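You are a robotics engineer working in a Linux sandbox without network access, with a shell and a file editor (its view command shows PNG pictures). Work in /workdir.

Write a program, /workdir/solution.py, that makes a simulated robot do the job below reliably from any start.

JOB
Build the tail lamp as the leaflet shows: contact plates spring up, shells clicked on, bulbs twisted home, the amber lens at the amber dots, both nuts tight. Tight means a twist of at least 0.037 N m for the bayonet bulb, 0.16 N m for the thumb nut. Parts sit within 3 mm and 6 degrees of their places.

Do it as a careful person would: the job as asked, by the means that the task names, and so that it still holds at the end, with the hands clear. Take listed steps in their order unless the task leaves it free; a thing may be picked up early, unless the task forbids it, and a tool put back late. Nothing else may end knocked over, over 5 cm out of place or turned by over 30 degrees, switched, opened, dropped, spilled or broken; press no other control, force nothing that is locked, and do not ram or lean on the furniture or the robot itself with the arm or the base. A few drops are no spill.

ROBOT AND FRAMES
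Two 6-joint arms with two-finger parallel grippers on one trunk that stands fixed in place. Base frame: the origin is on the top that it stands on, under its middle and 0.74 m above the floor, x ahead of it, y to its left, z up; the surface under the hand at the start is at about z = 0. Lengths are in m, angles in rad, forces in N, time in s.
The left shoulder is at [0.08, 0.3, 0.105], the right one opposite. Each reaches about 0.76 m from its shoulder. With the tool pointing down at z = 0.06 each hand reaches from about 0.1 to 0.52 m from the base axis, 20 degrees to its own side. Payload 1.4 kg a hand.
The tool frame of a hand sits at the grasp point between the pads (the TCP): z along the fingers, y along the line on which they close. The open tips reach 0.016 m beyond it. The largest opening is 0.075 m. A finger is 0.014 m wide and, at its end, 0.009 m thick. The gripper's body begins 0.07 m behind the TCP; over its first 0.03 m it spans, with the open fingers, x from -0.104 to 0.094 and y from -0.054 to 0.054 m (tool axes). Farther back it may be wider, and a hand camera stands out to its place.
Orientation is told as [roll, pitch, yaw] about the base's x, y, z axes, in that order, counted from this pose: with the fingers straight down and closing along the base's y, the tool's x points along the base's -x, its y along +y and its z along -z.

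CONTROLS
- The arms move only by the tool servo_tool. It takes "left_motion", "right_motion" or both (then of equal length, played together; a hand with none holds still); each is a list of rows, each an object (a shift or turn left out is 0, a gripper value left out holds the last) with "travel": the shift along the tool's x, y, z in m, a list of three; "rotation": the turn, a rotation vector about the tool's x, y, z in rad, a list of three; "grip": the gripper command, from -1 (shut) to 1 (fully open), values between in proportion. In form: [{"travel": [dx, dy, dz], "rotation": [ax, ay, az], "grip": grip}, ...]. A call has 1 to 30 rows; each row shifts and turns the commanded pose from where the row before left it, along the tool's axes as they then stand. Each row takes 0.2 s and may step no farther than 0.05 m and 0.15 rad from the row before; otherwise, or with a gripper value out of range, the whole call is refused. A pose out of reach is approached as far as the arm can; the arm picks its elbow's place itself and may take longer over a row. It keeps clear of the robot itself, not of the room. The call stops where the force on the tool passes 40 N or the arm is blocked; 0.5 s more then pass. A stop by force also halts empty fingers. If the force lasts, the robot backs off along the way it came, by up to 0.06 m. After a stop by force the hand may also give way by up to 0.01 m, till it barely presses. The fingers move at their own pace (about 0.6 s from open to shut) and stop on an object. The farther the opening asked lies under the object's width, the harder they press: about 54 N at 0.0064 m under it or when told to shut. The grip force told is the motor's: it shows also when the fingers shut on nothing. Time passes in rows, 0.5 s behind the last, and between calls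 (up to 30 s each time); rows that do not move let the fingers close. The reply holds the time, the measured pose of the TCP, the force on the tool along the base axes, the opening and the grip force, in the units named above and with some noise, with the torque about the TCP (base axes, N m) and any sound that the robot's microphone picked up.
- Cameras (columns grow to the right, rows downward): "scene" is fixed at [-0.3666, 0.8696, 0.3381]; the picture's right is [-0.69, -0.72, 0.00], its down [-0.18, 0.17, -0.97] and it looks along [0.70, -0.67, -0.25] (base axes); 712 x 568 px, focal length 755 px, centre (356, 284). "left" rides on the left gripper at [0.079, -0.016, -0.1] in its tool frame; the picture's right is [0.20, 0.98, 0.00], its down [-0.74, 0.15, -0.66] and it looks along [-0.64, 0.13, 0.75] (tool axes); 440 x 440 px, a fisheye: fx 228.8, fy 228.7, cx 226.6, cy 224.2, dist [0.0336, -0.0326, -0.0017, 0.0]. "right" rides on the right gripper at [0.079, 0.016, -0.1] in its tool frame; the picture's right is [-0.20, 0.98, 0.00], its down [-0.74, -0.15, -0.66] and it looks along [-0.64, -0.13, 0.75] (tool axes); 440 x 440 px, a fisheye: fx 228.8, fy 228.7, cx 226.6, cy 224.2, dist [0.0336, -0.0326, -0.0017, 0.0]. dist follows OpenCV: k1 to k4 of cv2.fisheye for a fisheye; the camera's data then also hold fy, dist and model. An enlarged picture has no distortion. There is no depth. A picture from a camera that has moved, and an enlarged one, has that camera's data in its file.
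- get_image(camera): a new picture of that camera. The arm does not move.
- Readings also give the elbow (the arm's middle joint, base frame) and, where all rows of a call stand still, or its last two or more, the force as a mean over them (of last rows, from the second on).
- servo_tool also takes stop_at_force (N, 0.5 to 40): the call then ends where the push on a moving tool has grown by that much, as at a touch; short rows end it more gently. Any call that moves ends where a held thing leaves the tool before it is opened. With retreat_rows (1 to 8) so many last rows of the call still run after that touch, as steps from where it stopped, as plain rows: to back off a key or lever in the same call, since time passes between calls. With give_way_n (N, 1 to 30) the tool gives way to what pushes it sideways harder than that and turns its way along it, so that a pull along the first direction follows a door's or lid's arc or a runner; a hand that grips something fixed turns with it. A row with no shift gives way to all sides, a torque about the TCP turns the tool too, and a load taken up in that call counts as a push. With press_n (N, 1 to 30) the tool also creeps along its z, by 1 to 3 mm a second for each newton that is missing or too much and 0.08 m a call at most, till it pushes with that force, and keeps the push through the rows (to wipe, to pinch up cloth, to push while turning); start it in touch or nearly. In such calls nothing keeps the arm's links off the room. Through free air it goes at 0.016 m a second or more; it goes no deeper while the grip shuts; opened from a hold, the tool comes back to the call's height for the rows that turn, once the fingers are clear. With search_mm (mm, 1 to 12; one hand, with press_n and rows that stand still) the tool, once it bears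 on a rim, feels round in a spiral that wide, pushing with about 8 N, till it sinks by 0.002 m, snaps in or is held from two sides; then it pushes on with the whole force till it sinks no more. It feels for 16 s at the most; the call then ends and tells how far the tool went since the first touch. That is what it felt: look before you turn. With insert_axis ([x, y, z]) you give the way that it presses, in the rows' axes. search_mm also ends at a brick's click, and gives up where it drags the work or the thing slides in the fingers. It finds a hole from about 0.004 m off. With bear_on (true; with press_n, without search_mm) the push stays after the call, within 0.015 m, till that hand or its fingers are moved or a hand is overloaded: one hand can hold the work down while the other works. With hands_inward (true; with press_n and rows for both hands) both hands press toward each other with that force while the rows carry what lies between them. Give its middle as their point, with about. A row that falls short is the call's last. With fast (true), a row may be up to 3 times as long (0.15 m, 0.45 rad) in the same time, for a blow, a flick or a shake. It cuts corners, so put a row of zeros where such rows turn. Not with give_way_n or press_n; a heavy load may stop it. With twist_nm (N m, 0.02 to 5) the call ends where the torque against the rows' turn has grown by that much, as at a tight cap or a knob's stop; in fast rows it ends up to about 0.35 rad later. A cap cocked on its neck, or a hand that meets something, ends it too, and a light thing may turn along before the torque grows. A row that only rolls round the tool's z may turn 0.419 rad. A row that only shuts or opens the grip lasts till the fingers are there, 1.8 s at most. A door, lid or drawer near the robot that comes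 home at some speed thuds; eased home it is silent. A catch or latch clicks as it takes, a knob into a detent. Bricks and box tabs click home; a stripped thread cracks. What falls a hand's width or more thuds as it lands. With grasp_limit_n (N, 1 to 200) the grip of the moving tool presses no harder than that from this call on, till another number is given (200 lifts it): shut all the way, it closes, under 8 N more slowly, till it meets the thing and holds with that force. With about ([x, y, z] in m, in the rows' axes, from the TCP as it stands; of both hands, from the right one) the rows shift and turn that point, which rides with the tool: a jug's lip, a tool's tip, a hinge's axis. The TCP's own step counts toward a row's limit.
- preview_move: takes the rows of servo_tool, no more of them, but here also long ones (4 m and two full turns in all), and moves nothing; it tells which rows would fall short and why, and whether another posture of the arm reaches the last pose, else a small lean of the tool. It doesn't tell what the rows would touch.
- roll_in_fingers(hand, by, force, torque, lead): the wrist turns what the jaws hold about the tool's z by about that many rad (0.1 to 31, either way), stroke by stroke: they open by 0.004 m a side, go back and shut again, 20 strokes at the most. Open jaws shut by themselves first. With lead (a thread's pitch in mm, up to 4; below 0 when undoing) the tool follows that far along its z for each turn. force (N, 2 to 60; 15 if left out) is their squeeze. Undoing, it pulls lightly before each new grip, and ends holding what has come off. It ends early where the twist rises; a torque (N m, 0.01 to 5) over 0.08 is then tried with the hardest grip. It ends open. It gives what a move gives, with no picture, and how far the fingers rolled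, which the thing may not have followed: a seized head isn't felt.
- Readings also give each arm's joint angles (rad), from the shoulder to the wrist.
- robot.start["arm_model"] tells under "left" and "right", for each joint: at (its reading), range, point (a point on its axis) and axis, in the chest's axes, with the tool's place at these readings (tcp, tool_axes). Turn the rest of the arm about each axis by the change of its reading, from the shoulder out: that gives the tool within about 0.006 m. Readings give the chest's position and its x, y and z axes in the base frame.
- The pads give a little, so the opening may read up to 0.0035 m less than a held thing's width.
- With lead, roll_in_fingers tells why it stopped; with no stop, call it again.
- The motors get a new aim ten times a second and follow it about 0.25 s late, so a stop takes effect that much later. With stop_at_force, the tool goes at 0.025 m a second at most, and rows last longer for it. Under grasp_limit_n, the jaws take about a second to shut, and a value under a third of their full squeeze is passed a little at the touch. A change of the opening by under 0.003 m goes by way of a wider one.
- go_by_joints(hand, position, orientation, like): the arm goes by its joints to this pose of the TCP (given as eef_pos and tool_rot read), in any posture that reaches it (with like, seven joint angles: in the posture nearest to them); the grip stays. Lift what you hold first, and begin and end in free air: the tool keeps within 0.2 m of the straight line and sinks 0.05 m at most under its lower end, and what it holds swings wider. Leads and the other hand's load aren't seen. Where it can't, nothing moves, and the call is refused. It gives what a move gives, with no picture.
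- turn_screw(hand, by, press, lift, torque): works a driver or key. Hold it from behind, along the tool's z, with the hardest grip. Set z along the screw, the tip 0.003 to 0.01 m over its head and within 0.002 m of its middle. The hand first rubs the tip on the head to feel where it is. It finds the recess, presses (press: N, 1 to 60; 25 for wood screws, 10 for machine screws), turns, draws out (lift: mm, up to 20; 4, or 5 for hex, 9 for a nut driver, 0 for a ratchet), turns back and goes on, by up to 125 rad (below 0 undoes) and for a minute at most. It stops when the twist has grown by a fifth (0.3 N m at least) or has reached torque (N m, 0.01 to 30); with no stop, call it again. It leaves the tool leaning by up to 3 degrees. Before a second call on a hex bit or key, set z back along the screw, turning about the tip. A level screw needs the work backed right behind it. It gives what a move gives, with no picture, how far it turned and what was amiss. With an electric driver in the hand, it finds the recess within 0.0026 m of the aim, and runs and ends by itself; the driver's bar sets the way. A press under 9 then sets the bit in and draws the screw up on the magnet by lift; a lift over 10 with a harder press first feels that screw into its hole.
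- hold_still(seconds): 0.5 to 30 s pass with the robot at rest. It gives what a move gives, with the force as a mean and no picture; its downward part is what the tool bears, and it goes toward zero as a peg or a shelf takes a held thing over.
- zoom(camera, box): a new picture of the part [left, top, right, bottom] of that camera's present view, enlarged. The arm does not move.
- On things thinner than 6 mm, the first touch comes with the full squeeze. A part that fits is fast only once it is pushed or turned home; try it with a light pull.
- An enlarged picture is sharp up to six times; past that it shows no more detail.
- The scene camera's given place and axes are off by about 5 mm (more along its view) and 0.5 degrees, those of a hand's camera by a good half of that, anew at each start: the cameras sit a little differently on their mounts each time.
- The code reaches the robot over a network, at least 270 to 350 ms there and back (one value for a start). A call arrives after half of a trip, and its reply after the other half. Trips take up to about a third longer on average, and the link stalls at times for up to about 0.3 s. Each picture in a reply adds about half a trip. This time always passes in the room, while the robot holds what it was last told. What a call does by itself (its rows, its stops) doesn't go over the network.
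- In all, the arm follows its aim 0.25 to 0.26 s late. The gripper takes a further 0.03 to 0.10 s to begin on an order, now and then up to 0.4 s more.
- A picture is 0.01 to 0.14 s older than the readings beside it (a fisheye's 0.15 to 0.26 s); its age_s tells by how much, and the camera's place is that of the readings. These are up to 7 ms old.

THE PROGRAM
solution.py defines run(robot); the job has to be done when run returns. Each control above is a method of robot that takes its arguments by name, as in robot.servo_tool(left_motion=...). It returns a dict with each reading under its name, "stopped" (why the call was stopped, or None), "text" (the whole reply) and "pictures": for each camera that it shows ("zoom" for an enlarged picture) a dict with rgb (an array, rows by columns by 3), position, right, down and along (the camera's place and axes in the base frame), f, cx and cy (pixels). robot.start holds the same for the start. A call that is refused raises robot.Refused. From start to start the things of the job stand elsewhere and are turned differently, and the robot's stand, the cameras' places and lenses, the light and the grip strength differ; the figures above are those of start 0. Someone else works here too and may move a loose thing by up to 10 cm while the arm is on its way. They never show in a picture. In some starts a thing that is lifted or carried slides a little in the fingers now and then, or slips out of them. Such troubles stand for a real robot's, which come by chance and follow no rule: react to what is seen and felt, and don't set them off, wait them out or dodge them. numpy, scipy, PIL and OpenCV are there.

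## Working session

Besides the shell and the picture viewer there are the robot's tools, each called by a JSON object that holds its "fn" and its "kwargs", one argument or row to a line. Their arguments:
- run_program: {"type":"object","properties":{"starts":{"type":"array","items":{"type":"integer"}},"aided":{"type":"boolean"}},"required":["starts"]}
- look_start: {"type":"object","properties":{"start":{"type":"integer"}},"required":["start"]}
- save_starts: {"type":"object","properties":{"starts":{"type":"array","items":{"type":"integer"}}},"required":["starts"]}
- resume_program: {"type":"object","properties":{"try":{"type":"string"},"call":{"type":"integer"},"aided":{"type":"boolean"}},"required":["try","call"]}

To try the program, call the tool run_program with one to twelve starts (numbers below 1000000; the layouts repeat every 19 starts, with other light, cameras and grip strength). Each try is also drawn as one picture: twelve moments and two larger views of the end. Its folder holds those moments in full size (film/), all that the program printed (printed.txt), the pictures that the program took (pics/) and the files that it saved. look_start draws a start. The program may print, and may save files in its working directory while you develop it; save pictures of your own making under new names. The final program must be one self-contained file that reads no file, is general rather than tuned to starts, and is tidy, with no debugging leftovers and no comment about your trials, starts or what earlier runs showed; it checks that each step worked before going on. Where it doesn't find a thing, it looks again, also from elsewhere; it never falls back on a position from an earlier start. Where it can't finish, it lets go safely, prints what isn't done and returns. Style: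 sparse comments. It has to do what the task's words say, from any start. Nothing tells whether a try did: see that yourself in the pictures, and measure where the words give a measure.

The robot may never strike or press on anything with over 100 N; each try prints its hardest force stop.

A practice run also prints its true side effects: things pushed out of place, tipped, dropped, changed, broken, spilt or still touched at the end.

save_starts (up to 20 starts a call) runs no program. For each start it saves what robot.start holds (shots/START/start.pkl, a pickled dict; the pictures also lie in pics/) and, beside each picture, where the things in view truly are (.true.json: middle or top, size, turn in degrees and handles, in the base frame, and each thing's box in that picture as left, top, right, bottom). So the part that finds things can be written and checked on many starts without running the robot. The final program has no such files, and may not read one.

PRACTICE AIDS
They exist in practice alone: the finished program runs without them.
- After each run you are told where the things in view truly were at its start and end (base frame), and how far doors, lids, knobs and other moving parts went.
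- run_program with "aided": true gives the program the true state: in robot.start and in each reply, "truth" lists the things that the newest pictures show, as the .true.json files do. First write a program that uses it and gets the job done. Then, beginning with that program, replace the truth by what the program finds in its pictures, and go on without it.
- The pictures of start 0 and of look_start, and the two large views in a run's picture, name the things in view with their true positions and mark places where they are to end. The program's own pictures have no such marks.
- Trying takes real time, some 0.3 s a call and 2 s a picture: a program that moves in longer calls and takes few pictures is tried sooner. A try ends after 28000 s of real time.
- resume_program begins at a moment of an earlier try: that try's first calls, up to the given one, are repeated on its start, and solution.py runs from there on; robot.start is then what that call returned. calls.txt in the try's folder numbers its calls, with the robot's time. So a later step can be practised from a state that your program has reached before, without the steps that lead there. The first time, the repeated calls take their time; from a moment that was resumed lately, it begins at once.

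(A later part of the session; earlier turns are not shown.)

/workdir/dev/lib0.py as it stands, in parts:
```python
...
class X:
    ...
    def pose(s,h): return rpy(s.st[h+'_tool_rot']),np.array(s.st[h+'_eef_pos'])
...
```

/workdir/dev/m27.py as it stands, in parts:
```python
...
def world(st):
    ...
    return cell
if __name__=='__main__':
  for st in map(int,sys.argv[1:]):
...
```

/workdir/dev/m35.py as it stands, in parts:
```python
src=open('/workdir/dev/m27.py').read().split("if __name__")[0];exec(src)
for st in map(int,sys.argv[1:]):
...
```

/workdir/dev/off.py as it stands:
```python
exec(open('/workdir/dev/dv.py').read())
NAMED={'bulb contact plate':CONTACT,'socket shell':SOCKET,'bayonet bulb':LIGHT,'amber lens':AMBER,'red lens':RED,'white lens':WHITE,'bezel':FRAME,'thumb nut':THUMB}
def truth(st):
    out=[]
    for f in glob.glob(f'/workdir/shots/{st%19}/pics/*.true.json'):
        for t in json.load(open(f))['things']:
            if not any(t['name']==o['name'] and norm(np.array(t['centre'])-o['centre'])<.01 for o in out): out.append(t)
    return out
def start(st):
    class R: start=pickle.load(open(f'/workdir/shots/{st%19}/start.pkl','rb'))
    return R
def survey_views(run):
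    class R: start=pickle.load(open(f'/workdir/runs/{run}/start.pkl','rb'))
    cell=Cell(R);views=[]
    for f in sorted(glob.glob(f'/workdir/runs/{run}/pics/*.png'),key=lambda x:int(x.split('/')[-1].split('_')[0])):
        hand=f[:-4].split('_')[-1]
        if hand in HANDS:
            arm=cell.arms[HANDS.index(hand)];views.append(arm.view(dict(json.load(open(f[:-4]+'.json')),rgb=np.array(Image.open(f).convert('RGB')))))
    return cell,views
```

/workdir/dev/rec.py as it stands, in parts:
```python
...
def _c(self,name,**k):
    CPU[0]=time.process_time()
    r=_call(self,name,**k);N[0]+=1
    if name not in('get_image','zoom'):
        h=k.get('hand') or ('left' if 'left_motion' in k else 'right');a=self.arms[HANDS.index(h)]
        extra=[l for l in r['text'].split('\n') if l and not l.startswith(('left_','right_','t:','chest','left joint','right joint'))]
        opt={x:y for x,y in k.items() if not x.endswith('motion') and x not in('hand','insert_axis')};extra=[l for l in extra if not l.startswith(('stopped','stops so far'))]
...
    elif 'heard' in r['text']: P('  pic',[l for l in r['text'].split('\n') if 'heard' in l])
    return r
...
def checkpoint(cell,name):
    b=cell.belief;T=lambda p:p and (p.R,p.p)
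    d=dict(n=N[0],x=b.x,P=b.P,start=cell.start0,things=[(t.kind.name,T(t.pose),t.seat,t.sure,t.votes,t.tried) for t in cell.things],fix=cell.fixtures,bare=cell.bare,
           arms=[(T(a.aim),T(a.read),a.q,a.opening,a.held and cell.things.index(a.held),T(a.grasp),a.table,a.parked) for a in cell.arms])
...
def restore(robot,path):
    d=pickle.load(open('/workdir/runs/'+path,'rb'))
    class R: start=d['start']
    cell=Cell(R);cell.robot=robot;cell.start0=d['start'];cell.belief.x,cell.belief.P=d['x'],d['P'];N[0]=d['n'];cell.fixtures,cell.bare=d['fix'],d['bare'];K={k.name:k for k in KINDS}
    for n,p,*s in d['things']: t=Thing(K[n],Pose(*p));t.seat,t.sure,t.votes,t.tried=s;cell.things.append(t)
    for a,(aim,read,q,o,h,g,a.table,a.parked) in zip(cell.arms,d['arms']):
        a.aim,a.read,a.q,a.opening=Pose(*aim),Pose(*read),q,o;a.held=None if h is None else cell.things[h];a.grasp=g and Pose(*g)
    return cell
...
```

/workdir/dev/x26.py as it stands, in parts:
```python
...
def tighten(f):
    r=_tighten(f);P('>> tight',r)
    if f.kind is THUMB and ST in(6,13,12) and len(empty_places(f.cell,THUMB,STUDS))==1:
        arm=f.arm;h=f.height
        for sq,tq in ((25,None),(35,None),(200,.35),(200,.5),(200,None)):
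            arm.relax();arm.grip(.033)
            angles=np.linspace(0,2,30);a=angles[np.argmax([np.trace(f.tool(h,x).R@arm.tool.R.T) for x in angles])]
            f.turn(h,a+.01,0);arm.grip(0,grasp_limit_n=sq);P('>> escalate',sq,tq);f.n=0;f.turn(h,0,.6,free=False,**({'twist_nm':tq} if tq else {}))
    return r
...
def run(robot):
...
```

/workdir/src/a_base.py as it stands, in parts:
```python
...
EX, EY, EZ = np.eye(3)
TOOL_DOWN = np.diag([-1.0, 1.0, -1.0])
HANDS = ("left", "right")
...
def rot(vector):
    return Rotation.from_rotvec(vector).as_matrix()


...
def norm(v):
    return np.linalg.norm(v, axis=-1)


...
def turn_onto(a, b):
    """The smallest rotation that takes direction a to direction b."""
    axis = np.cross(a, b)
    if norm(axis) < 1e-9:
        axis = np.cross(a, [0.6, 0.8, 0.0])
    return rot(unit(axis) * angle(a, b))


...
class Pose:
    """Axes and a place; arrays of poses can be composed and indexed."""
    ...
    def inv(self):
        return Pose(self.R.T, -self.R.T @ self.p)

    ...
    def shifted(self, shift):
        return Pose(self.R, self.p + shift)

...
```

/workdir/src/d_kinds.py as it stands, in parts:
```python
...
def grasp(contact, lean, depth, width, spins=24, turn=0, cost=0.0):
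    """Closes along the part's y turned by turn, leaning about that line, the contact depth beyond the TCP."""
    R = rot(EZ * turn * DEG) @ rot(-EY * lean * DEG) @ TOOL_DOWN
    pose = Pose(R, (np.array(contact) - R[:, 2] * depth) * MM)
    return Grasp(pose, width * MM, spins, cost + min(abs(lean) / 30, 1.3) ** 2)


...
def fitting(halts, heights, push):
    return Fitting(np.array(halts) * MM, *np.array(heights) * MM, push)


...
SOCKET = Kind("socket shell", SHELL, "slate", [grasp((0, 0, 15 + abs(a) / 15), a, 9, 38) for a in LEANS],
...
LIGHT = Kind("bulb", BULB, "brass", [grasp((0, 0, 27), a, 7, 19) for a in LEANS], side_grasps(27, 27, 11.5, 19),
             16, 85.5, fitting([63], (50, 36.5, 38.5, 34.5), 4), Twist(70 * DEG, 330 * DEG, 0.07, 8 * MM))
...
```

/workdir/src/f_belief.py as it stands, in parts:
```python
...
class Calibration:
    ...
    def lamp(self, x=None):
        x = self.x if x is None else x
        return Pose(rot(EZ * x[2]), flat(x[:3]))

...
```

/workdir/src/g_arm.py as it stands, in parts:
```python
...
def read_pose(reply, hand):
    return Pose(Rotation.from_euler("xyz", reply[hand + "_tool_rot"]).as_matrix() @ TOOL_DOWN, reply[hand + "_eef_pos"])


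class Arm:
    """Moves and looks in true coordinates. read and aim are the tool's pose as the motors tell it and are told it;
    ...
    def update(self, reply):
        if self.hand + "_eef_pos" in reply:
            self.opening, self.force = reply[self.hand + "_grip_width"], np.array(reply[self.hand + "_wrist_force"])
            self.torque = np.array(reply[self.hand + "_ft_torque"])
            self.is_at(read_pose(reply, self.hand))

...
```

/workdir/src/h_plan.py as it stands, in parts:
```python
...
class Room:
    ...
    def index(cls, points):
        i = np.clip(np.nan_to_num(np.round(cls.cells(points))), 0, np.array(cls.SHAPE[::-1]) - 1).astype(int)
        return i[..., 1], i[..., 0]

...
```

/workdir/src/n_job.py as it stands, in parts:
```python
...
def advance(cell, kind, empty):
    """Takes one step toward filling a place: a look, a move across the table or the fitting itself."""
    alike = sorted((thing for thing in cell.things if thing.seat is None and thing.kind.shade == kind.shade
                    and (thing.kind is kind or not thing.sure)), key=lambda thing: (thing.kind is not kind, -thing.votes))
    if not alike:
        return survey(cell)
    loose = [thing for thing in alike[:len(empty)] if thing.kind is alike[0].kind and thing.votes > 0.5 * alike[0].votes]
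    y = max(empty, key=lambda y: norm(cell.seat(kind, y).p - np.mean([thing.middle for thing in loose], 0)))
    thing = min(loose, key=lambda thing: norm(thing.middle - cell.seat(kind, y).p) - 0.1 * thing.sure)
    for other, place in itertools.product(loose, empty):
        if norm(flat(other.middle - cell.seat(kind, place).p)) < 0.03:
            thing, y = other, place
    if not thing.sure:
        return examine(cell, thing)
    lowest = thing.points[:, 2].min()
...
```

```bash
cd /workdir && cat > dev/mock.py <<'E'
# kinematic dry run of the job logic with vision stubbed out: python3 dev/mock.py START [fail rate] [extra file]
src=open('/workdir/dev/m27.py').read().split("if __name__")[0];exec(src)
st=int(sys.argv[1]);rate=float(sys.argv[2]) if len(sys.argv)>2 else 0;rng=np.random.default_rng(st);cell=world(st)
os.makedirs('/tmp/mock',exist_ok=True);os.chdir('/tmp/mock')
class Robot:
    class Refused(Exception): pass
    start=start(st).start;t=0
    def __init__(s): s.pose={a.hand:a.read for a in cell.arms};s.w={h:.075 for h in HANDS};s.turned=0
    def reply(s,stopped=None,text=''):
        r=dict(t=s.t,stopped=stopped,text=text)
        for h in HANDS: r.update({h+'_eef_pos':s.pose[h].p,h+'_tool_rot':Rotation.from_matrix(s.pose[h].R@TOOL_DOWN).as_euler('xyz'),h+'_grip_width':s.w[h],h+'_wrist_force':[0,0,0],h+'_ft_torque':[0,0,0]})
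        return r
    def get_image(s,**k): return s.reply()
    def servo_tool(s,**k):
        h='left' if 'left_motion' in k else 'right';arm=cell.arms[HANDS.index(h)];assert len(k[h+'_motion'])<=30
        for n,row in enumerate(k[h+'_motion']):
            assert norm(np.array(row['travel']))<=.05 and norm(np.array(row['rotation']))<=.15
            s.pose[h]=s.pose[h]@Pose(rot(row['rotation']),row['travel']);s.t+=.2
            if 'grip' in row: s.w[h]=(row['grip']+1)/2*.075 or max(W[0]-.001,0)
            if 'twist_nm' in k:
                if s.turned>(1.6 if arm.held.kind is LIGHT else 37) and n>1: return s.reply('stopped: the twist grew')
                s.turned+=norm(np.array(row['rotation']))
        s.t+=.85
        if 'press_n' in k and arm.held:
            s.turned=0;z=(s.pose[h]@arm.grasp).p[2];on=abs(cell.belief.lamp().inv(s.pose[h].p)[0])<.04 and z>.012;stuck=on and rng.random()<rate*4
            s.pose[h]=s.pose[h].shifted(EZ*((arm.held.kind.fitting.bears+.006*stuck if on else z-.006)-z));arm.aim=s.pose[h]
            text='heard: snap' if arm.held.kind is SOCKET and on and not stuck else ''
            return s.reply('it sank',text) if not stuck else s.reply('it sank')
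        if rng.random()<rate/8 and arm.held: s.w[h]=0;return s.reply('the held thing left the tool')
        return s.reply()
W=[0];cell.robot=Robot()
def ok(*a,**k): return rng.random()>=rate
Arm.look=Arm.zoom=Arm.unblocked=lambda *a,**k:None;Arm.sight_lamp=Arm.calibrate=Arm.sight_fingers=Arm.view=ok;sight_thing=sight_held=ok
_t=take
def take(c,t,m): W[0]=m.grasp.width;_t(c,t,m)
def examine(c,t): t.sure=True
def survey(c,first=False): pass
_C=Cell
exec(open('/workdir/dev/rec.py').read());cell.start0=None
def Cell(r): return cell
if len(sys.argv)>3: exec(open('/workdir/'+sys.argv[3]).read())
t0=time.time();run(cell.robot);print('calls',N[0],'sim %.0f'%cell.robot.t,'cpu %.0f'%(time.time()-t0))
E
python3 dev/mock.py 12 0 dev/x26.py 2>&1 | tail -5; grep -c . /tmp/mock/log.txt; grep "FAILED\|STOPPED\|test" /tmp/mock/log.txt | head; python3 dev/mock.py 0 0.08 2>&1 | tail -5;  grep "FAILED" /tmp/mock/log.txt | cut -d' ' -f3- | sort | uniq -c
```

```text
  File "<string>", line 61, in _cap
  File "<string>", line 48, in g
  File "/workdir/src/n_job.py", line 21, in advance
    thing = min(loose, key=lambda thing: norm(thing.middle - cell.seat(kind, y).p) - 0.1 * thing.sure)
ValueError: min() iterable argument is empty
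4
    ~~~~~~~^^^^^^^^^^^^^^^^^^^^^^^^^^^^^^^^^^^^^^^^^^^^^^
  File "<string>", line 48, in g
  File "/workdir/src/n_job.py", line 21, in advance
    thing = min(loose, key=lambda thing: norm(thing.middle - cell.seat(kind, y).p) - 0.1 * thing.sure)
ValueError: min() iterable argument is empty
```

```bash
cd /workdir && sed -i 's/thing.votes > 0.5 \* alike\[0\].votes/thing.votes >= 0.5 * alike[0].votes/' src/n_job.py && python3 dev/mock.py 12 0 dev/x26.py 2>&1 | tail -5; grep -c . /tmp/mock/log.txt; grep "FAILED\|STOPPED\|test" /tmp/mock/log.txt | head; python3 dev/mock.py 0 0.08 2>&1 | tail -5;  grep "FAILED" /tmp/mock/log.txt | cut -d' ' -f3- | sort | uniq -c
```

```text
calls 301 sim 777 cpu 20
451
Stopped: the socket shell cannot be reached
Not done: 1 x socket shell, 3 x bulb, 1 x amber lens, 1 x red lens, 1 x white lens, 1 x bezel, 2 x thumb nut
calls 99 sim 224 cpu 44
     18 in advance the socket shell cannot be reached
      1 in run the left hand did not get where it was sent
      1 in take the contact plate is not where it was
      1 in take the fingers missed the contact plate
      1 in take the socket shell is not where it was
```

```bash
cd /workdir && ls && wc -l src/*.py && cat mk.sh
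```

```text
__pycache__
dev
lg.sh
mk.sh
mont.py
old
pics
runs
shots
solution.py
src
start0
tab.py
  100 src/a_base.py
  223 src/b_vision.py
  199 src/c_models.py
   87 src/d_kinds.py
   65 src/e_kin.py
   79 src/f_belief.py
  245 src/g_arm.py
  156 src/h_plan.py
  100 src/i_cell.py
  210 src/j_survey.py
  139 src/k_examine.py
   84 src/l_handle.py
  134 src/m_fit.py
   74 src/n_job.py
 1895 total
#!/bin/sh
cd /workdir; cat src/[a-z]_*.py dev/rec.py "$@" > solution.py; python3 -m py_compile solution.py
```

```bash
cd /workdir && cat dev/x26.py && cat dev/rec.py
```

```text
def sweep_test(cell,y,shift):
    g=THUMB.grasps[0];room=cell.room();seat=cell.seat(THUMB,y)
    arm,(cost,goal,reach)=min(((a,longest_stroke(a,room,seat,g)) for a in cell.arms),key=lambda t:t[1][0]);cell.engage(arm)
    goal=goal.shifted(cell.belief.lamp().R[:,1]*-np.sign(y)*shift*MM);T_=lambda a:goal@Pose(rot(-EZ*a))@g.pose
    arm.travel(above(arm,T_(reach/2),.06),.0326);arm.sight_lamp();arm.line(T_(reach/2).shifted(EZ*.015));arm.sight_lamp();arm.line(T_(reach/2),step=4*MM)
    for k in (1,-1):
        a=reach/2
        while True:
            b=a+k*18*DEG;t=T_(b)
            if arm.link.margin(arm.joints(t.R,t.p))<2*DEG: break
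            arm.trace([T_(x) for x in np.linspace(a,b,4)[1:]],free=False);a=b;e=arm.tool.minus(t)/SC
            P('>> sweep y%d shift%d flare-to-lens %.0f'%(y,shift,angle(-flat(t.R[:,0]),-np.sign(y)*cell.belief.lamp().R[:,1])/DEG),e[:3])
            if norm(e[:3])>4: break
        arm.trace([T_(x) for x in np.linspace(a,reach/2,20)[1:]])
    arm.line(above(arm,arm.tool,.06));return arm
def lens_test(cell,arm,y):
    lamp=cell.belief.lamp();R=lamp.R@TOOL_DOWN
    if R[0,0]>0: R=rot(EZ*np.pi)@R
    for d in (0,10,17,23,28):
        t=Pose(R,lamp([0,(y+np.sign(y)*d)*MM,.101]))
        if arm.link.margin(arm.joints(t.R,t.p))<0: P('>> lens test out of reach');break
        if d==0: arm.travel(t,0.);arm.sight_lamp()
        arm.line(t);arm.press(2,.03);P('>> lens top d',d,'tip',(lamp.inv(arm.tool(EZ*.016))-[0,y*MM,0])*1000);arm.line(t)
_tighten=Fitter.tighten
def tighten(f):
    r=_tighten(f);P('>> tight',r)
    if f.kind is THUMB and ST in(6,13,12) and len(empty_places(f.cell,THUMB,STUDS))==1:
        arm=f.arm;h=f.height
        for sq,tq in ((25,None),(35,None),(200,.35),(200,.5),(200,None)):
            arm.relax();arm.grip(.033)
            angles=np.linspace(0,2,30);a=angles[np.argmax([np.trace(f.tool(h,x).R@arm.tool.R.T) for x in angles])]
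            f.turn(h,a+.01,0);arm.grip(0,grasp_limit_n=sq);P('>> escalate',sq,tq);f.n=0;f.turn(h,0,.6,free=False,**({'twist_nm':tq} if tq else {}))
    return r
Fitter.tighten=tighten
def run(robot):
    global ST
    cell=Cell(robot);ST=which(robot);P('start',ST)
    for arm in cell.arms: arm.sight_fingers(arm.view(robot.start["pictures"][arm.hand]))
    survey(cell,first=True)
    try:
        if ST in (3,6,7,12,13,9):
            for kind,places in STEPS[3:7]: fill(cell,kind,places)
            if ST in(3,7,12):
                try:
                    y=125*(-1 if ST==3 else 1);sweep_test(cell,y,0);arm=sweep_test(cell,y,6);lens_test(cell,arm,66*np.sign(y))
                except Failed as e: P('test failed',e)
            fill(cell,*STEPS[7])
        else:
            for kind,places in STEPS[:3]: fill(cell,kind,places)
    except Failed as e: P('STOPPED',e)
_approach=Fitter.approach
def approach(f):
    if f.kind is FRAME: f.fitting=f.fitting._replace(halts=np.array([88,78,72,66,60,55,50])*MM)
    _approach(f)
Fitter.approach=approach
def _cap(cell,kind,places,f=fill):
    n=0
    while empty_places(cell,kind,places):
        n+=1
        if n>5*len(places)+4 or N[0]>620: raise Failed('budget '+kind.name)
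        try: advance(cell,kind,empty_places(cell,kind,places))
        except Failed: pass
fill=_cap
# ---- development recorder
import pickle, time, os
from PIL import Image
np.set_printoptions(linewidth=200,suppress=True,precision=1)
LOG=open('log.txt','w');N=[0];CPU=[0];SC=np.array([MM]*3+[DEG]*3)
def P(*a): print(N[0],*a,file=LOG,flush=True)
_call=Cell.call
def _c(self,name,**k):
    CPU[0]=time.process_time()
    r=_call(self,name,**k);N[0]+=1
    if name not in('get_image','zoom'):
        h=k.get('hand') or ('left' if 'left_motion' in k else 'right');a=self.arms[HANDS.index(h)]
        extra=[l for l in r['text'].split('\n') if l and not l.startswith(('left_','right_','t:','chest','left joint','right joint'))]
        opt={x:y for x,y in k.items() if not x.endswith('motion') and x not in('hand','insert_axis')};extra=[l for l in extra if not l.startswith(('stopped','stops so far'))]
        if name!='preview_move': P(' ',h[0],len(k.get(h+'_motion',[])),'t%.0f'%r['t'],a.tool.p*1000,'F',np.round(a.force).astype(int),'w%.1f'%(a.opening*1000),opt or '',r['stopped'] or '',extra or '')
    elif 'heard' in r['text']: P('  pic',[l for l in r['text'].split('\n') if 'heard' in l])
    return r
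Cell.call=_c
def _draw(v,model,pose,text):
    k=440/v.size.max();im=cv2.resize((255*(v.rgb/255)**.7*(1-.3*v.hidden[...,None])).astype('uint8'),None,fx=k,fy=k)
    for u in in_picture(v,model,pose)[1]: cv2.circle(im,tuple(np.round(((u+.5)*k-.5)*16).astype(int).tolist()),8,(255,0,255),-1,cv2.LINE_AA,4)
    cv2.putText(im,text,(3,14),0,.45,(255,255,0),1,cv2.LINE_AA);return im
_locate=locate
def locate(view,model,pose,prior,across,deep=0.,turn=0.):
    f=_locate(view,model,pose,prior,across,deep,turn);name={id(SHELL):'shell',id(LENS):'lens',id(BULB):'bulb',id(NUT):'nut',id(STUD):'stud'}.get(id(model),type(model).__name__)
    P('   fit',name,'%.2f'%f.share,f.count,f.pose.p*1000,'d',f.pose.minus(pose)/SC)
    os.makedirs('fit',exist_ok=True);Image.fromarray(_draw(view,model,f.pose,'%d %s %.2f'%(N[0],name,f.share))).save('fit/%03d_%s.jpg'%(N[0],name),quality=88)
    pickle.dump((view.pose.R,view.pose.p,f.pose.R,f.pose.p,pose.R,pose.p,np.packbits(view.hidden),prior,across,deep),open('fit/%03d_%s.pkl'%(N[0],name),'wb'))
    return f
NAMED={'bulb contact plate':CONTACT,'socket shell':SOCKET,'bayonet bulb':LIGHT,'amber lens':AMBER,'red lens':RED,'white lens':WHITE,'bezel':FRAME,'thumb nut':THUMB}
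def checkpoint(cell,name):
    b=cell.belief;T=lambda p:p and (p.R,p.p)
    d=dict(n=N[0],x=b.x,P=b.P,start=cell.start0,things=[(t.kind.name,T(t.pose),t.seat,t.sure,t.votes,t.tried) for t in cell.things],fix=cell.fixtures,bare=cell.bare,
           arms=[(T(a.aim),T(a.read),a.q,a.opening,a.held and cell.things.index(a.held),T(a.grasp),a.table,a.parked) for a in cell.arms])
    pickle.dump(d,open('ck_%s.pkl'%name,'wb'));P('== checkpoint',name,'cpu %.0f'%CPU[0])
def restore(robot,path):
    d=pickle.load(open('/workdir/runs/'+path,'rb'))
    class R: start=d['start']
    cell=Cell(R);cell.robot=robot;cell.start0=d['start'];cell.belief.x,cell.belief.P=d['x'],d['P'];N[0]=d['n'];cell.fixtures,cell.bare=d['fix'],d['bare'];K={k.name:k for k in KINDS}
    for n,p,*s in d['things']: t=Thing(K[n],Pose(*p));t.seat,t.sure,t.votes,t.tried=s;cell.things.append(t)
    for a,(aim,read,q,o,h,g,a.table,a.parked) in zip(cell.arms,d['arms']):
        a.aim,a.read,a.q,a.opening=Pose(*aim),Pose(*read),q,o;a.held=None if h is None else cell.things[h];a.grasp=g and Pose(*g)
    return cell
def wrap(owner,name,before=None,after=None):
    d=owner if isinstance(owner,dict) else None;f=d[name] if d else getattr(owner,name)
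    def g(*a,**k):
        if before: before(*a,**k)
        try: r=f(*a,**k)
        except Failed as e:
            if not hasattr(e,'told'): e.told=1;P('FAILED in',name,e)
            raise
        if after: after(r,*a,**k)
        return r
    if d: d[name]=g
    else: setattr(owner,name,g)
TRUE={}
def _truth(r,cell,*a,**k):
    tr=r.get('truth') or []
    if isinstance(tr,dict): tr=tr['things']
    if a[0] in('get_image','zoom'):
        TRUE['all']=tr
        for t in tr:
            if 'back' in t['name']: TRUE['back']=np.array(t['centre'])*[1,1,0]
wrap(Cell,'call',after=_truth)
def T(f,tag,new=False):
    arm=f.arm
    if new and TRUE.get('all'): arm.cell.call('get_image',camera=arm.hand)
    s=TRUE.get('back',arm.cell.belief.lamp().p)+[0,f.y*MM,0];pose=arm.tool@arm.grasp;est=arm.belief.lamp().inv(pose.p)-[0,f.y*MM,0]
    tr=[(*np.round((np.array(t['centre'])-s)*1000).astype(int).tolist()[:2],round(t['foot_top_z'][0]*1000),t['yaw'],t['tilt']) for t in TRUE.get('all',[]) if norm((np.array(t['centre'])-s)[:2])<.025 and NAMED.get(t['name']) is f.kind]
    P('>>',tag,f.kind.name.replace(' ','_'),f.y,arm.hand[0],'est',est*1000,'tilt %.0f'%(angle(pose.z,EZ)/DEG),'toolx',arm.tool.R[:2,0],'true',*(tr[0] if tr else ''))
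def _turn(r,f,h,a,b,*x,**k):
    arm=f.arm
    if b>a:
        P('>> stroke %.0f'%(b/DEG),'stop',None if r is None else round(r/DEG),'Tz %.2f'%arm.torque[2],'off',(arm.tool(arm.grasp.p)-f.place(h).p)*1000)
        f.n=getattr(f,'n',0)+1
        if r is not None or f.n%4==1: T(f,'turned',True)
G=globals()
wrap(Cell,'__init__',after=lambda r,c,robot:setattr(c,'start0',{k:v for k,v in robot.start.items() if k!='truth'}))
wrap(Fitter,'look',after=lambda r,f:T(f,'look'));wrap(Fitter,'enter',after=lambda r,f,*a:T(f,'entered' if r else 'STUCK',True));wrap(Fitter,'turn',after=_turn);wrap(Fitter,'sits_well',after=lambda r,f:P('>> sits',r,f.thing.pose.minus(f.place(f.fitting.rest)@f.spin)/SC))
wrap(Fitter,'run',after=lambda r,f:(T(f,'LEFT',True),checkpoint(f.cell,'%s%d'%(f.kind.name.split()[-1],f.y))))
wrap(G,'take',lambda c,t,m:P('## take',t.kind.name,t.middle*1000,'tilt %.0f'%(angle(t.pose.z,EZ)/DEG),m.arm.hand,'cost %.1f lean %.0f'%(m.cost,angle(m.hold.z,-EZ)/DEG),'final' if m.final else ('to',m.goal.p*1000,int(angle(m.goal.z,EZ)/DEG))))
wrap(G,'examine',lambda c,t:P('## examine',t.kind.name,t.middle*1000,'%.2f'%t.votes));wrap(G,'recognise',after=lambda r,*a:P('   recognised',r[0] and r[0].name,'%.2f'%r[1].share,r[0] and (r[1].pose.p*1000,int(angle(r[1].pose.z,EZ)/DEG))))
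wrap(G,'survey',lambda *a,**k:P('## survey'),lambda r,c,**k:(P([(t.kind.name.split()[-1],round(float(t.votes),2),*np.int32(t.middle/MM)[:2].tolist()) for t in c.things]),checkpoint(c,'survey')))
for _n in('advance','put_down'): wrap(G,_n)
wrap(G,'recover',lambda *a:P('## recover'))
wrap(Arm,'settle',after=lambda r,a,g,*x,**k:P('   settled',a.tool.minus(g)/SC,'lead',a.lead/SC))
def which(robot):
    if not os.path.exists('/tmp/cams.pkl'): return -1
    return int(np.argmin(norm(pickle.load(open('/tmp/cams.pkl','rb'))-robot.start['pictures']['scene']['position'])))
```

```bash
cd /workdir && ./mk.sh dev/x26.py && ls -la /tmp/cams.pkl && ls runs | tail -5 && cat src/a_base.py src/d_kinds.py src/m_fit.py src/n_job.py
```

```text
-rw-r--r-- 1 agent agent 609 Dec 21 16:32 /tmp/cams.pkl
024_start8
024_start9
025_start0
025_start8
025_start9
"""Builds the tail lamp: contact plates, shells, bulbs, lenses, bezel and thumb nuts."""
import contextlib
import copy
import itertools
import re
from collections import namedtuple

import cv2
import numpy as np
from scipy.spatial.transform import Rotation

MM = 1e-3
DEG = np.pi / 180
EX, EY, EZ = np.eye(3)
TOOL_DOWN = np.diag([-1.0, 1.0, -1.0])
HANDS = ("left", "right")
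OPENING = 0.075


# ---------------------------------------------------------------- geometry

def rot(vector):
    return Rotation.from_rotvec(vector).as_matrix()


def unrot(matrix):
    return Rotation.from_matrix(matrix).as_rotvec()


def norm(v):
    return np.linalg.norm(v, axis=-1)


def unit(v):
    v = np.asarray(v, float)
    return v / (norm(v)[..., None] + 1e-12)


def flat(v):
    return np.asarray(v) * [1.0, 1.0, 0.0]


def angle(a, b):
    return np.arccos(np.clip((unit(a) * unit(b)).sum(-1), -1, 1))


def turn_onto(a, b):
    """The smallest rotation that takes direction a to direction b."""
    axis = np.cross(a, b)
    if norm(axis) < 1e-9:
        axis = np.cross(a, [0.6, 0.8, 0.0])
    return rot(unit(axis) * angle(a, b))


def steps(reach, step):
    return np.arange(-(reach // step), reach // step + 1) * step


class Pose:
    """Axes and a place; arrays of poses can be composed and indexed."""

    def __init__(self, R=np.eye(3), p=np.zeros(3)):
        self.R, self.p = np.array(R, float), np.array(p, float)

    def __matmul__(self, other):
        return Pose(self.R @ other.R, (self.R @ other.p[..., None])[..., 0] + self.p)

    def __getitem__(self, index):
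        return Pose(self.R[index], self.p[index])

    def __call__(self, points):
        return np.asarray(points) @ self.R.T + self.p

    @property
    def inv(self):
        return Pose(self.R.T, -self.R.T @ self.p)

    @property
    def z(self):
        return self.R[..., 2]

    def shifted(self, shift):
        return Pose(self.R, self.p + shift)

    def moved(self, step):
        """Shifted by step[:3] and turned by step[3:] about its own origin, in the parent's axes."""
        return Pose(rot(step[3:]) @ self.R, self.p + step[:3])

    def minus(self, other):
        return np.r_[self.p - other.p, unrot(self.R @ other.R.T)]


def stack(poses):
    return Pose([pose.R for pose in poses], [pose.p for pose in poses])


def turns(count):
    return stack([Pose(rot(EZ * 2 * np.pi * i / count)) for i in range(count)])


# ---------------------------------------------------------------- the kinds of part and how each is held

# pose: the tool in the part's frame; spins: how many turns about the part's axis give the same grasp.
Grasp = namedtuple("Grasp", "pose width spins cost")


def grasp(contact, lean, depth, width, spins=24, turn=0, cost=0.0):
    """Closes along the part's y turned by turn, leaning about that line, the contact depth beyond the TCP."""
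    R = rot(EZ * turn * DEG) @ rot(-EY * lean * DEG) @ TOOL_DOWN
    pose = Pose(R, (np.array(contact) - R[:, 2] * depth) * MM)
    return Grasp(pose, width * MM, spins, cost + min(abs(lean) / 30, 1.3) ** 2)


def side_grasps(high, low, depth, width, turns=(0, 180)):
    """Grasps all round a toppled part: at height high from its top's side, at low from its foot's."""
    leans = [*range(35, 61, 3), *range(65, 116, 10), *range(120, 146, 3), 160, 180]
    return [grasp((0, 0, high if a < 90 else low), k * a, depth, width, 1, turn)
            for a in leans for k in (-1, 1) for turn in turns]


LEANS = (0, 10, -10, 20, -20, 30, -30, 37, -37, 43)

# shade: its colour; squeeze: N; lying: its tilt (degrees) when it lies on its side.
Kind = namedtuple("Kind", "name model shade grasps side_grasps squeeze lying fitting twist")
# Heights of its foot: where to look on the way down, at the rim it must pass, where it comes to bear,
# the most that is surely in, and when home; push: N.
Fitting = namedtuple("Fitting", "halts rim bears inside rest push")
# least and most: how far it may take to turn home; torque: what counts as tight; pitch: m a turn.
Twist = namedtuple("Twist", "least most torque pitch")


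def fitting(halts, heights, push):
    return Fitting(np.array(halts) * MM, *np.array(heights) * MM, push)


CONTACT = Kind("contact plate", PLATE, "dark",
               [grasp((-3, 0, 12.5 + abs(a) / 14), a, 9, 0.7, 1, t) for a in LEANS for t in (90, 270)],
               side_grasps(1.8, 1.8, 11.5, 26.5, (0, 90, 180, 270)), 200, None, fitting([36], (22.5, 20, 20.5, 20), 4), None)
SOCKET = Kind("socket shell", SHELL, "slate", [grasp((0, 0, 15 + abs(a) / 15), a, 9, 38) for a in LEANS],
              side_grasps(15, 8, 9, 38), 200, 90, fitting([48], (34.5, 16, 19, 16), 10), None)
LIGHT = Kind("bulb", BULB, "brass", [grasp((0, 0, 27), a, 7, 19) for a in LEANS], side_grasps(27, 27, 11.5, 19),
             16, 85.5, fitting([63], (50, 36.5, 38.5, 34.5), 4), Twist(70 * DEG, 330 * DEG, 0.07, 8 * MM))
AMBER, RED, WHITE = (Kind(name + " lens", LENS, name, [grasp((0, 0, 25), a, 4, 45.5) for a in LEANS],
                          side_grasps(25, 25, 6, 45.5), 25, 97, fitting([80], (39, 16, 18.5, 16), 4), None)
                     for name in ("amber", "red", "white"))
FRAME = Kind("bezel", BEZEL, "grey",
             [grasp((0, y, 2.5), a, 10 - abs(a) / 15, 58, 2, 90, (y / 18) ** 2) for a in LEANS for y in (0, 33, -33, 66, -66)],
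             [], 200, None, fitting([88, 66, 54], (37, 23, 25.5, 23), 4), None)
THUMB = Kind("thumb nut", NUT, "brass", [grasp((0, 0, 10.5 + abs(a) / 15), a, 10, 23.6) for a in LEANS],
             side_grasps(12, 7, 11.5, 23.6), 35, 90, fitting([56], (37, 34, 33.5, 28), 4),
             Twist(1000 * DEG, 4000 * DEG, 0.2, 1 * MM))
KINDS = (CONTACT, SOCKET, LIGHT, AMBER, RED, WHITE, FRAME, THUMB)


def resting(model, R):
    """The model turned by R, on the table with its middle over the origin."""
    return Pose(R, -flat(R @ model.middle) - EZ * (np.vstack(model.solids()) @ R[2]).min())


class Thing:
    """A part on the table or in the lamp. It is sure once it has been recognised from close by."""

    def __init__(self, kind, pose, votes=0.0):
        self.kind, self.pose, self.votes = kind, pose, votes
        self.seat, self.sure, self.firm, self.tried = None, False, True, []

    @property
    def model(self):
        return self.kind.model

    @property
    def middle(self):
        return self.pose(self.model.middle)

    @property
    def points(self):
        return self.pose(np.vstack(self.model.solids()))

    @property
    def top(self):
        return self.points[:, 2].max()

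    @property
    def upright(self):
        return angle(self.pose.z, EZ) < 45 * DEG




# ---------------------------------------------------------------- fitting a part into the lamp

class Fitter:
    """Sets the part in a hand into its place at y along the lamp."""

    def __init__(self, move, y):
        self.move, self.arm, self.cell, self.y = move, move.arm, move.arm.cell, y
        self.thing, self.kind, self.fitting = self.arm.held, self.arm.held.kind, self.arm.held.kind.fitting
        self.spin = Pose(self.cell.belief.lamp().R.T @ move.goal.R)

    def place(self, height, state=None):
        return self.cell.belief.lamp(state) @ Pose(p=[0, self.y * MM, height])

    def tool(self, height, turn=0.0):
        """The tool's pose with the part's foot at a height over its place, turned clockwise."""
        return self.place(height) @ self.spin @ Pose(rot(-EZ * turn)) @ self.arm.grasp.inv

    @property
    def height(self):
        return self.arm.tool(self.arm.grasp.p)[2]

    @property
    def snapped(self):
        return self.cell.sounds[-1:] == ["snap"]

    def look(self):
        """Measures the lamp and the held part; a bulb's shell or a nut's stud is taken from the same close view."""
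        arm = self.arm
        view = arm.look()
        arm.sight_lamp(view)
        points = (arm.tool @ arm.grasp)(np.vstack(self.thing.model.solids()))
        if self.kind.twist:
            mark, height, kind, y = (SHELL, SOCKET.fitting.rest, SOCKET, self.y) if self.kind is LIGHT else (STUD, 0, FRAME, 0)
            view = arm.zoom(np.vstack([points, self.place(height)(np.vstack(mark.solids()))]), 5 * MM)
            under = next((thing for thing in self.cell.things if thing.kind is kind and thing.seat == y), None)
            arm.calibrate(arm.unblocked(view, under), mark, lambda state: self.place(height, state), 20)
        elif self.kind is not FRAME:
            view = arm.zoom(points, 9 * MM)
        if not sight_held(arm, view, known=True):
            raise Failed(f"the {self.kind.name} is not to be seen in the hand")

    def approach(self):
        """Down to just over the rim; the bezel hides the jig, so that is first looked at from beside it."""
        arm, halts = self.arm, self.fitting.halts
        arm.travel(above(arm, self.tool(halts[0] - 0.01).shifted(-EX * 0.09 * (self.kind is FRAME)), halts[0]))
        self.look()
        if halts[0] > self.fitting.rim + 0.025:
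            arm.line(above(arm, self.tool(halts[0] - 4 * MM), 0))
        for height in halts[1:]:
            arm.line(self.tool(height), step=3 * MM)
            self.look()

    def enter(self, search):
        """From over the rim down till it bears, feeling round if it may be stuck; tells whether it is in."""
        arm, fitting = self.arm, self.fitting
        arm.line(self.tool(fitting.rim + 7 * MM), step=4 * MM)
        self.look()
        arm.settle(self.tool(fitting.rim + 2.5 * MM))
        self.cell.sounds.clear()
        arm.press(fitting.push, fitting.rim - fitting.bears + 3 * MM)
        if self.kind is SOCKET:
            if not self.snapped:
                arm.press(fitting.push, 0.04, search_mm=search)
            if not self.snapped and self.height < fitting.inside:
                arm.press(22)
            return self.snapped
        if self.height < fitting.inside and self.kind is not THUMB:
            return True
        return arm.press(8, 0.04, search_mm=search) and self.height < fitting.inside + 2.5 * MM

    def turn(self, level, start, end, sink=0.0, **options):
        """Turns the hand about the part, sinking on the way; tells at which angle a twist stopped it, if one did."""
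        angles = np.linspace(start, end, int(abs(end - start) / 0.135) + 2)
        tools = [self.tool(height, turn) for height, turn in zip(np.linspace(level, level - sink, len(angles)), angles)]
        if self.arm.trace(tools[1:], **options):
            return angles[np.argmax([np.trace(tool.R @ self.arm.tool.R.T) for tool in tools])]
        return None

    def tighten(self):
        """Turns the part stroke by stroke till a fresh grip meets the twist at once; tells whether it did."""
        arm, twist, fitting = self.arm, self.kind.twist, self.fitting
        reach = longest_stroke(arm, self.cell.room(self.thing), self.place(fitting.rest), self.move.grasp)[2]
        reach = np.clip(reach, 0.6, twist.least + 50 * DEG)
        arm.relax()
        first, turned = self.height, 0.0

        def level(angle):
            return first - min(twist.pitch * angle / (2 * np.pi), fitting.bears - fitting.rest)
        for _ in range(int(twist.most / reach) + 4):
            sink = level(turned) - level(turned + reach) + 0.7 * MM
            stop = self.turn(level(turned), 0, reach, sink, free=False, twist_nm=twist.torque)
            if stop is not None and stop < 30 * DEG and turned > twist.least:
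                return True
            turned += reach if stop is None else stop
            arm.relax() if stop is not None else None
            arm.grip(self.move.grasp.width + 9 * MM)
            arm.grasp = self.move.hold.inv
            self.turn(level(turned), reach if stop is None else stop, 0)
            arm.grip(0, grasp_limit_n=self.kind.squeeze)
            if not holds(arm, self.move.grasp.width):
                raise Failed(f"the {self.kind.name} has come off")
        return False

    def sits_well(self):
        """Looks at a part that has been let go; only one that is plainly seen amiss is not believed to be in."""
        seat = self.thing.pose
        self.arm.sight_lamp()
        if not sight_thing(self.arm, self.thing, 5 * MM, askew=True):
            return True
        error = self.thing.pose.minus(seat)
        return norm(error[:2]) < 3.5 * MM and error[2] < 4.5 * MM and norm(error[3:5]) < 5 * DEG

    def run(self):
        arm, thing, kind = self.arm, self.thing, self.kind
        self.approach()
        for search in (3, 4, 5, None):
            if search is None:
                raise Failed(f"the {kind.name} does not go into its place")
            if self.enter(search):
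                break
            arm.relax()
        thing.pose = self.place(self.fitting.rest) @ self.spin
        try:
            thing.firm = not kind.twist or self.tighten()
            for force in (10, 20):
                if kind is LIGHT and self.cell.sounds[-1:] == ["pop"]:
                    arm.press(force)
            arm.relax()
        finally:
            let_go(arm, thing)
        if self.snapped if kind is SOCKET else kind.twist or self.sits_well():
            thing.seat, thing.pose = self.y, self.place(self.fitting.rest) @ self.spin


# ---------------------------------------------------------------- the job

STEPS = ((CONTACT, SOCKETS), (SOCKET, SOCKETS), (LIGHT, SOCKETS), (AMBER, SOCKETS[:1]), (RED, SOCKETS[1:2]),
         (WHITE, SOCKETS[2:]), (FRAME, (0,)), (THUMB, STUDS))


def empty_places(cell, kind, places):
    return [y for y in places if not any(thing.kind is kind and thing.seat == y for thing in cell.things)]


def advance(cell, kind, empty):
    """Takes one step toward filling a place: a look, a move across the table or the fitting itself."""
    alike = sorted((thing for thing in cell.things if thing.seat is None and thing.kind.shade == kind.shade
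                    and (thing.kind is kind or not thing.sure)), key=lambda thing: (thing.kind is not kind, -thing.votes))
    if not alike:
        return survey(cell)
    loose = [thing for thing in alike[:len(empty)] if thing.kind is alike[0].kind and thing.votes >= 0.5 * alike[0].votes]
    y = max(empty, key=lambda y: norm(cell.seat(kind, y).p - np.mean([thing.middle for thing in loose], 0)))
    thing = min(loose, key=lambda thing: norm(thing.middle - cell.seat(kind, y).p) - 0.1 * thing.sure)
    for other, place in itertools.product(loose, empty):
        if norm(flat(other.middle - cell.seat(kind, place).p)) < 0.03:
            thing, y = other, place
    if not thing.sure:
        return examine(cell, thing)
    lowest = thing.points[:, 2].min()
    origin = thing.pose = thing.pose.shifted(-EZ * lowest * (lowest < 4 * MM))
    room = cell.room(thing)
    move = plan(cell.arms, room, thing, cell.seat(kind, y), cell.spots(room, thing))
    if np.isinf(move.cost):
        thing.sure = False
        raise Failed(f"the {kind.name} cannot be reached")
    try:
        take(cell, thing, move)
        if move.final:
            Fitter(move, y).run()
        else:
            put_down(move.arm, move.goal)
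    except Failed:
        recover(cell, thing, move, origin)
        raise


def fill(cell, kind, places):
    trouble = None
    for _ in range(15 * len(places)):
        if not empty_places(cell, kind, places):
            return
        try:
            advance(cell, kind, empty_places(cell, kind, places))
        except Failed as error:
            trouble = error
    if empty_places(cell, kind, places):
        raise trouble or Failed(f"no {kind.name} is to be found")


def run(robot):
    cell = Cell(robot)
    try:
        for arm in cell.arms:
            arm.sight_fingers(arm.view(robot.start["pictures"][arm.hand]))
        survey(cell, first=True)
        for kind, places in STEPS:
            fill(cell, kind, places)
    except Failed as error:
        print("Stopped:", error)
    for arm in cell.arms:
        if not arm.parked:
            with contextlib.suppress(Failed):
                cell.park(arm)
    undone = [f"{len(empty)} x {kind.name}" for kind, places in STEPS for empty in [empty_places(cell, kind, places)] if empty]
    undone += [f"a {thing.kind.name} may not be tight" for thing in cell.things if thing.seat is not None and not thing.firm]
    print("Not done: " + ", ".join(undone) if undone else "The tail lamp is built.")
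```

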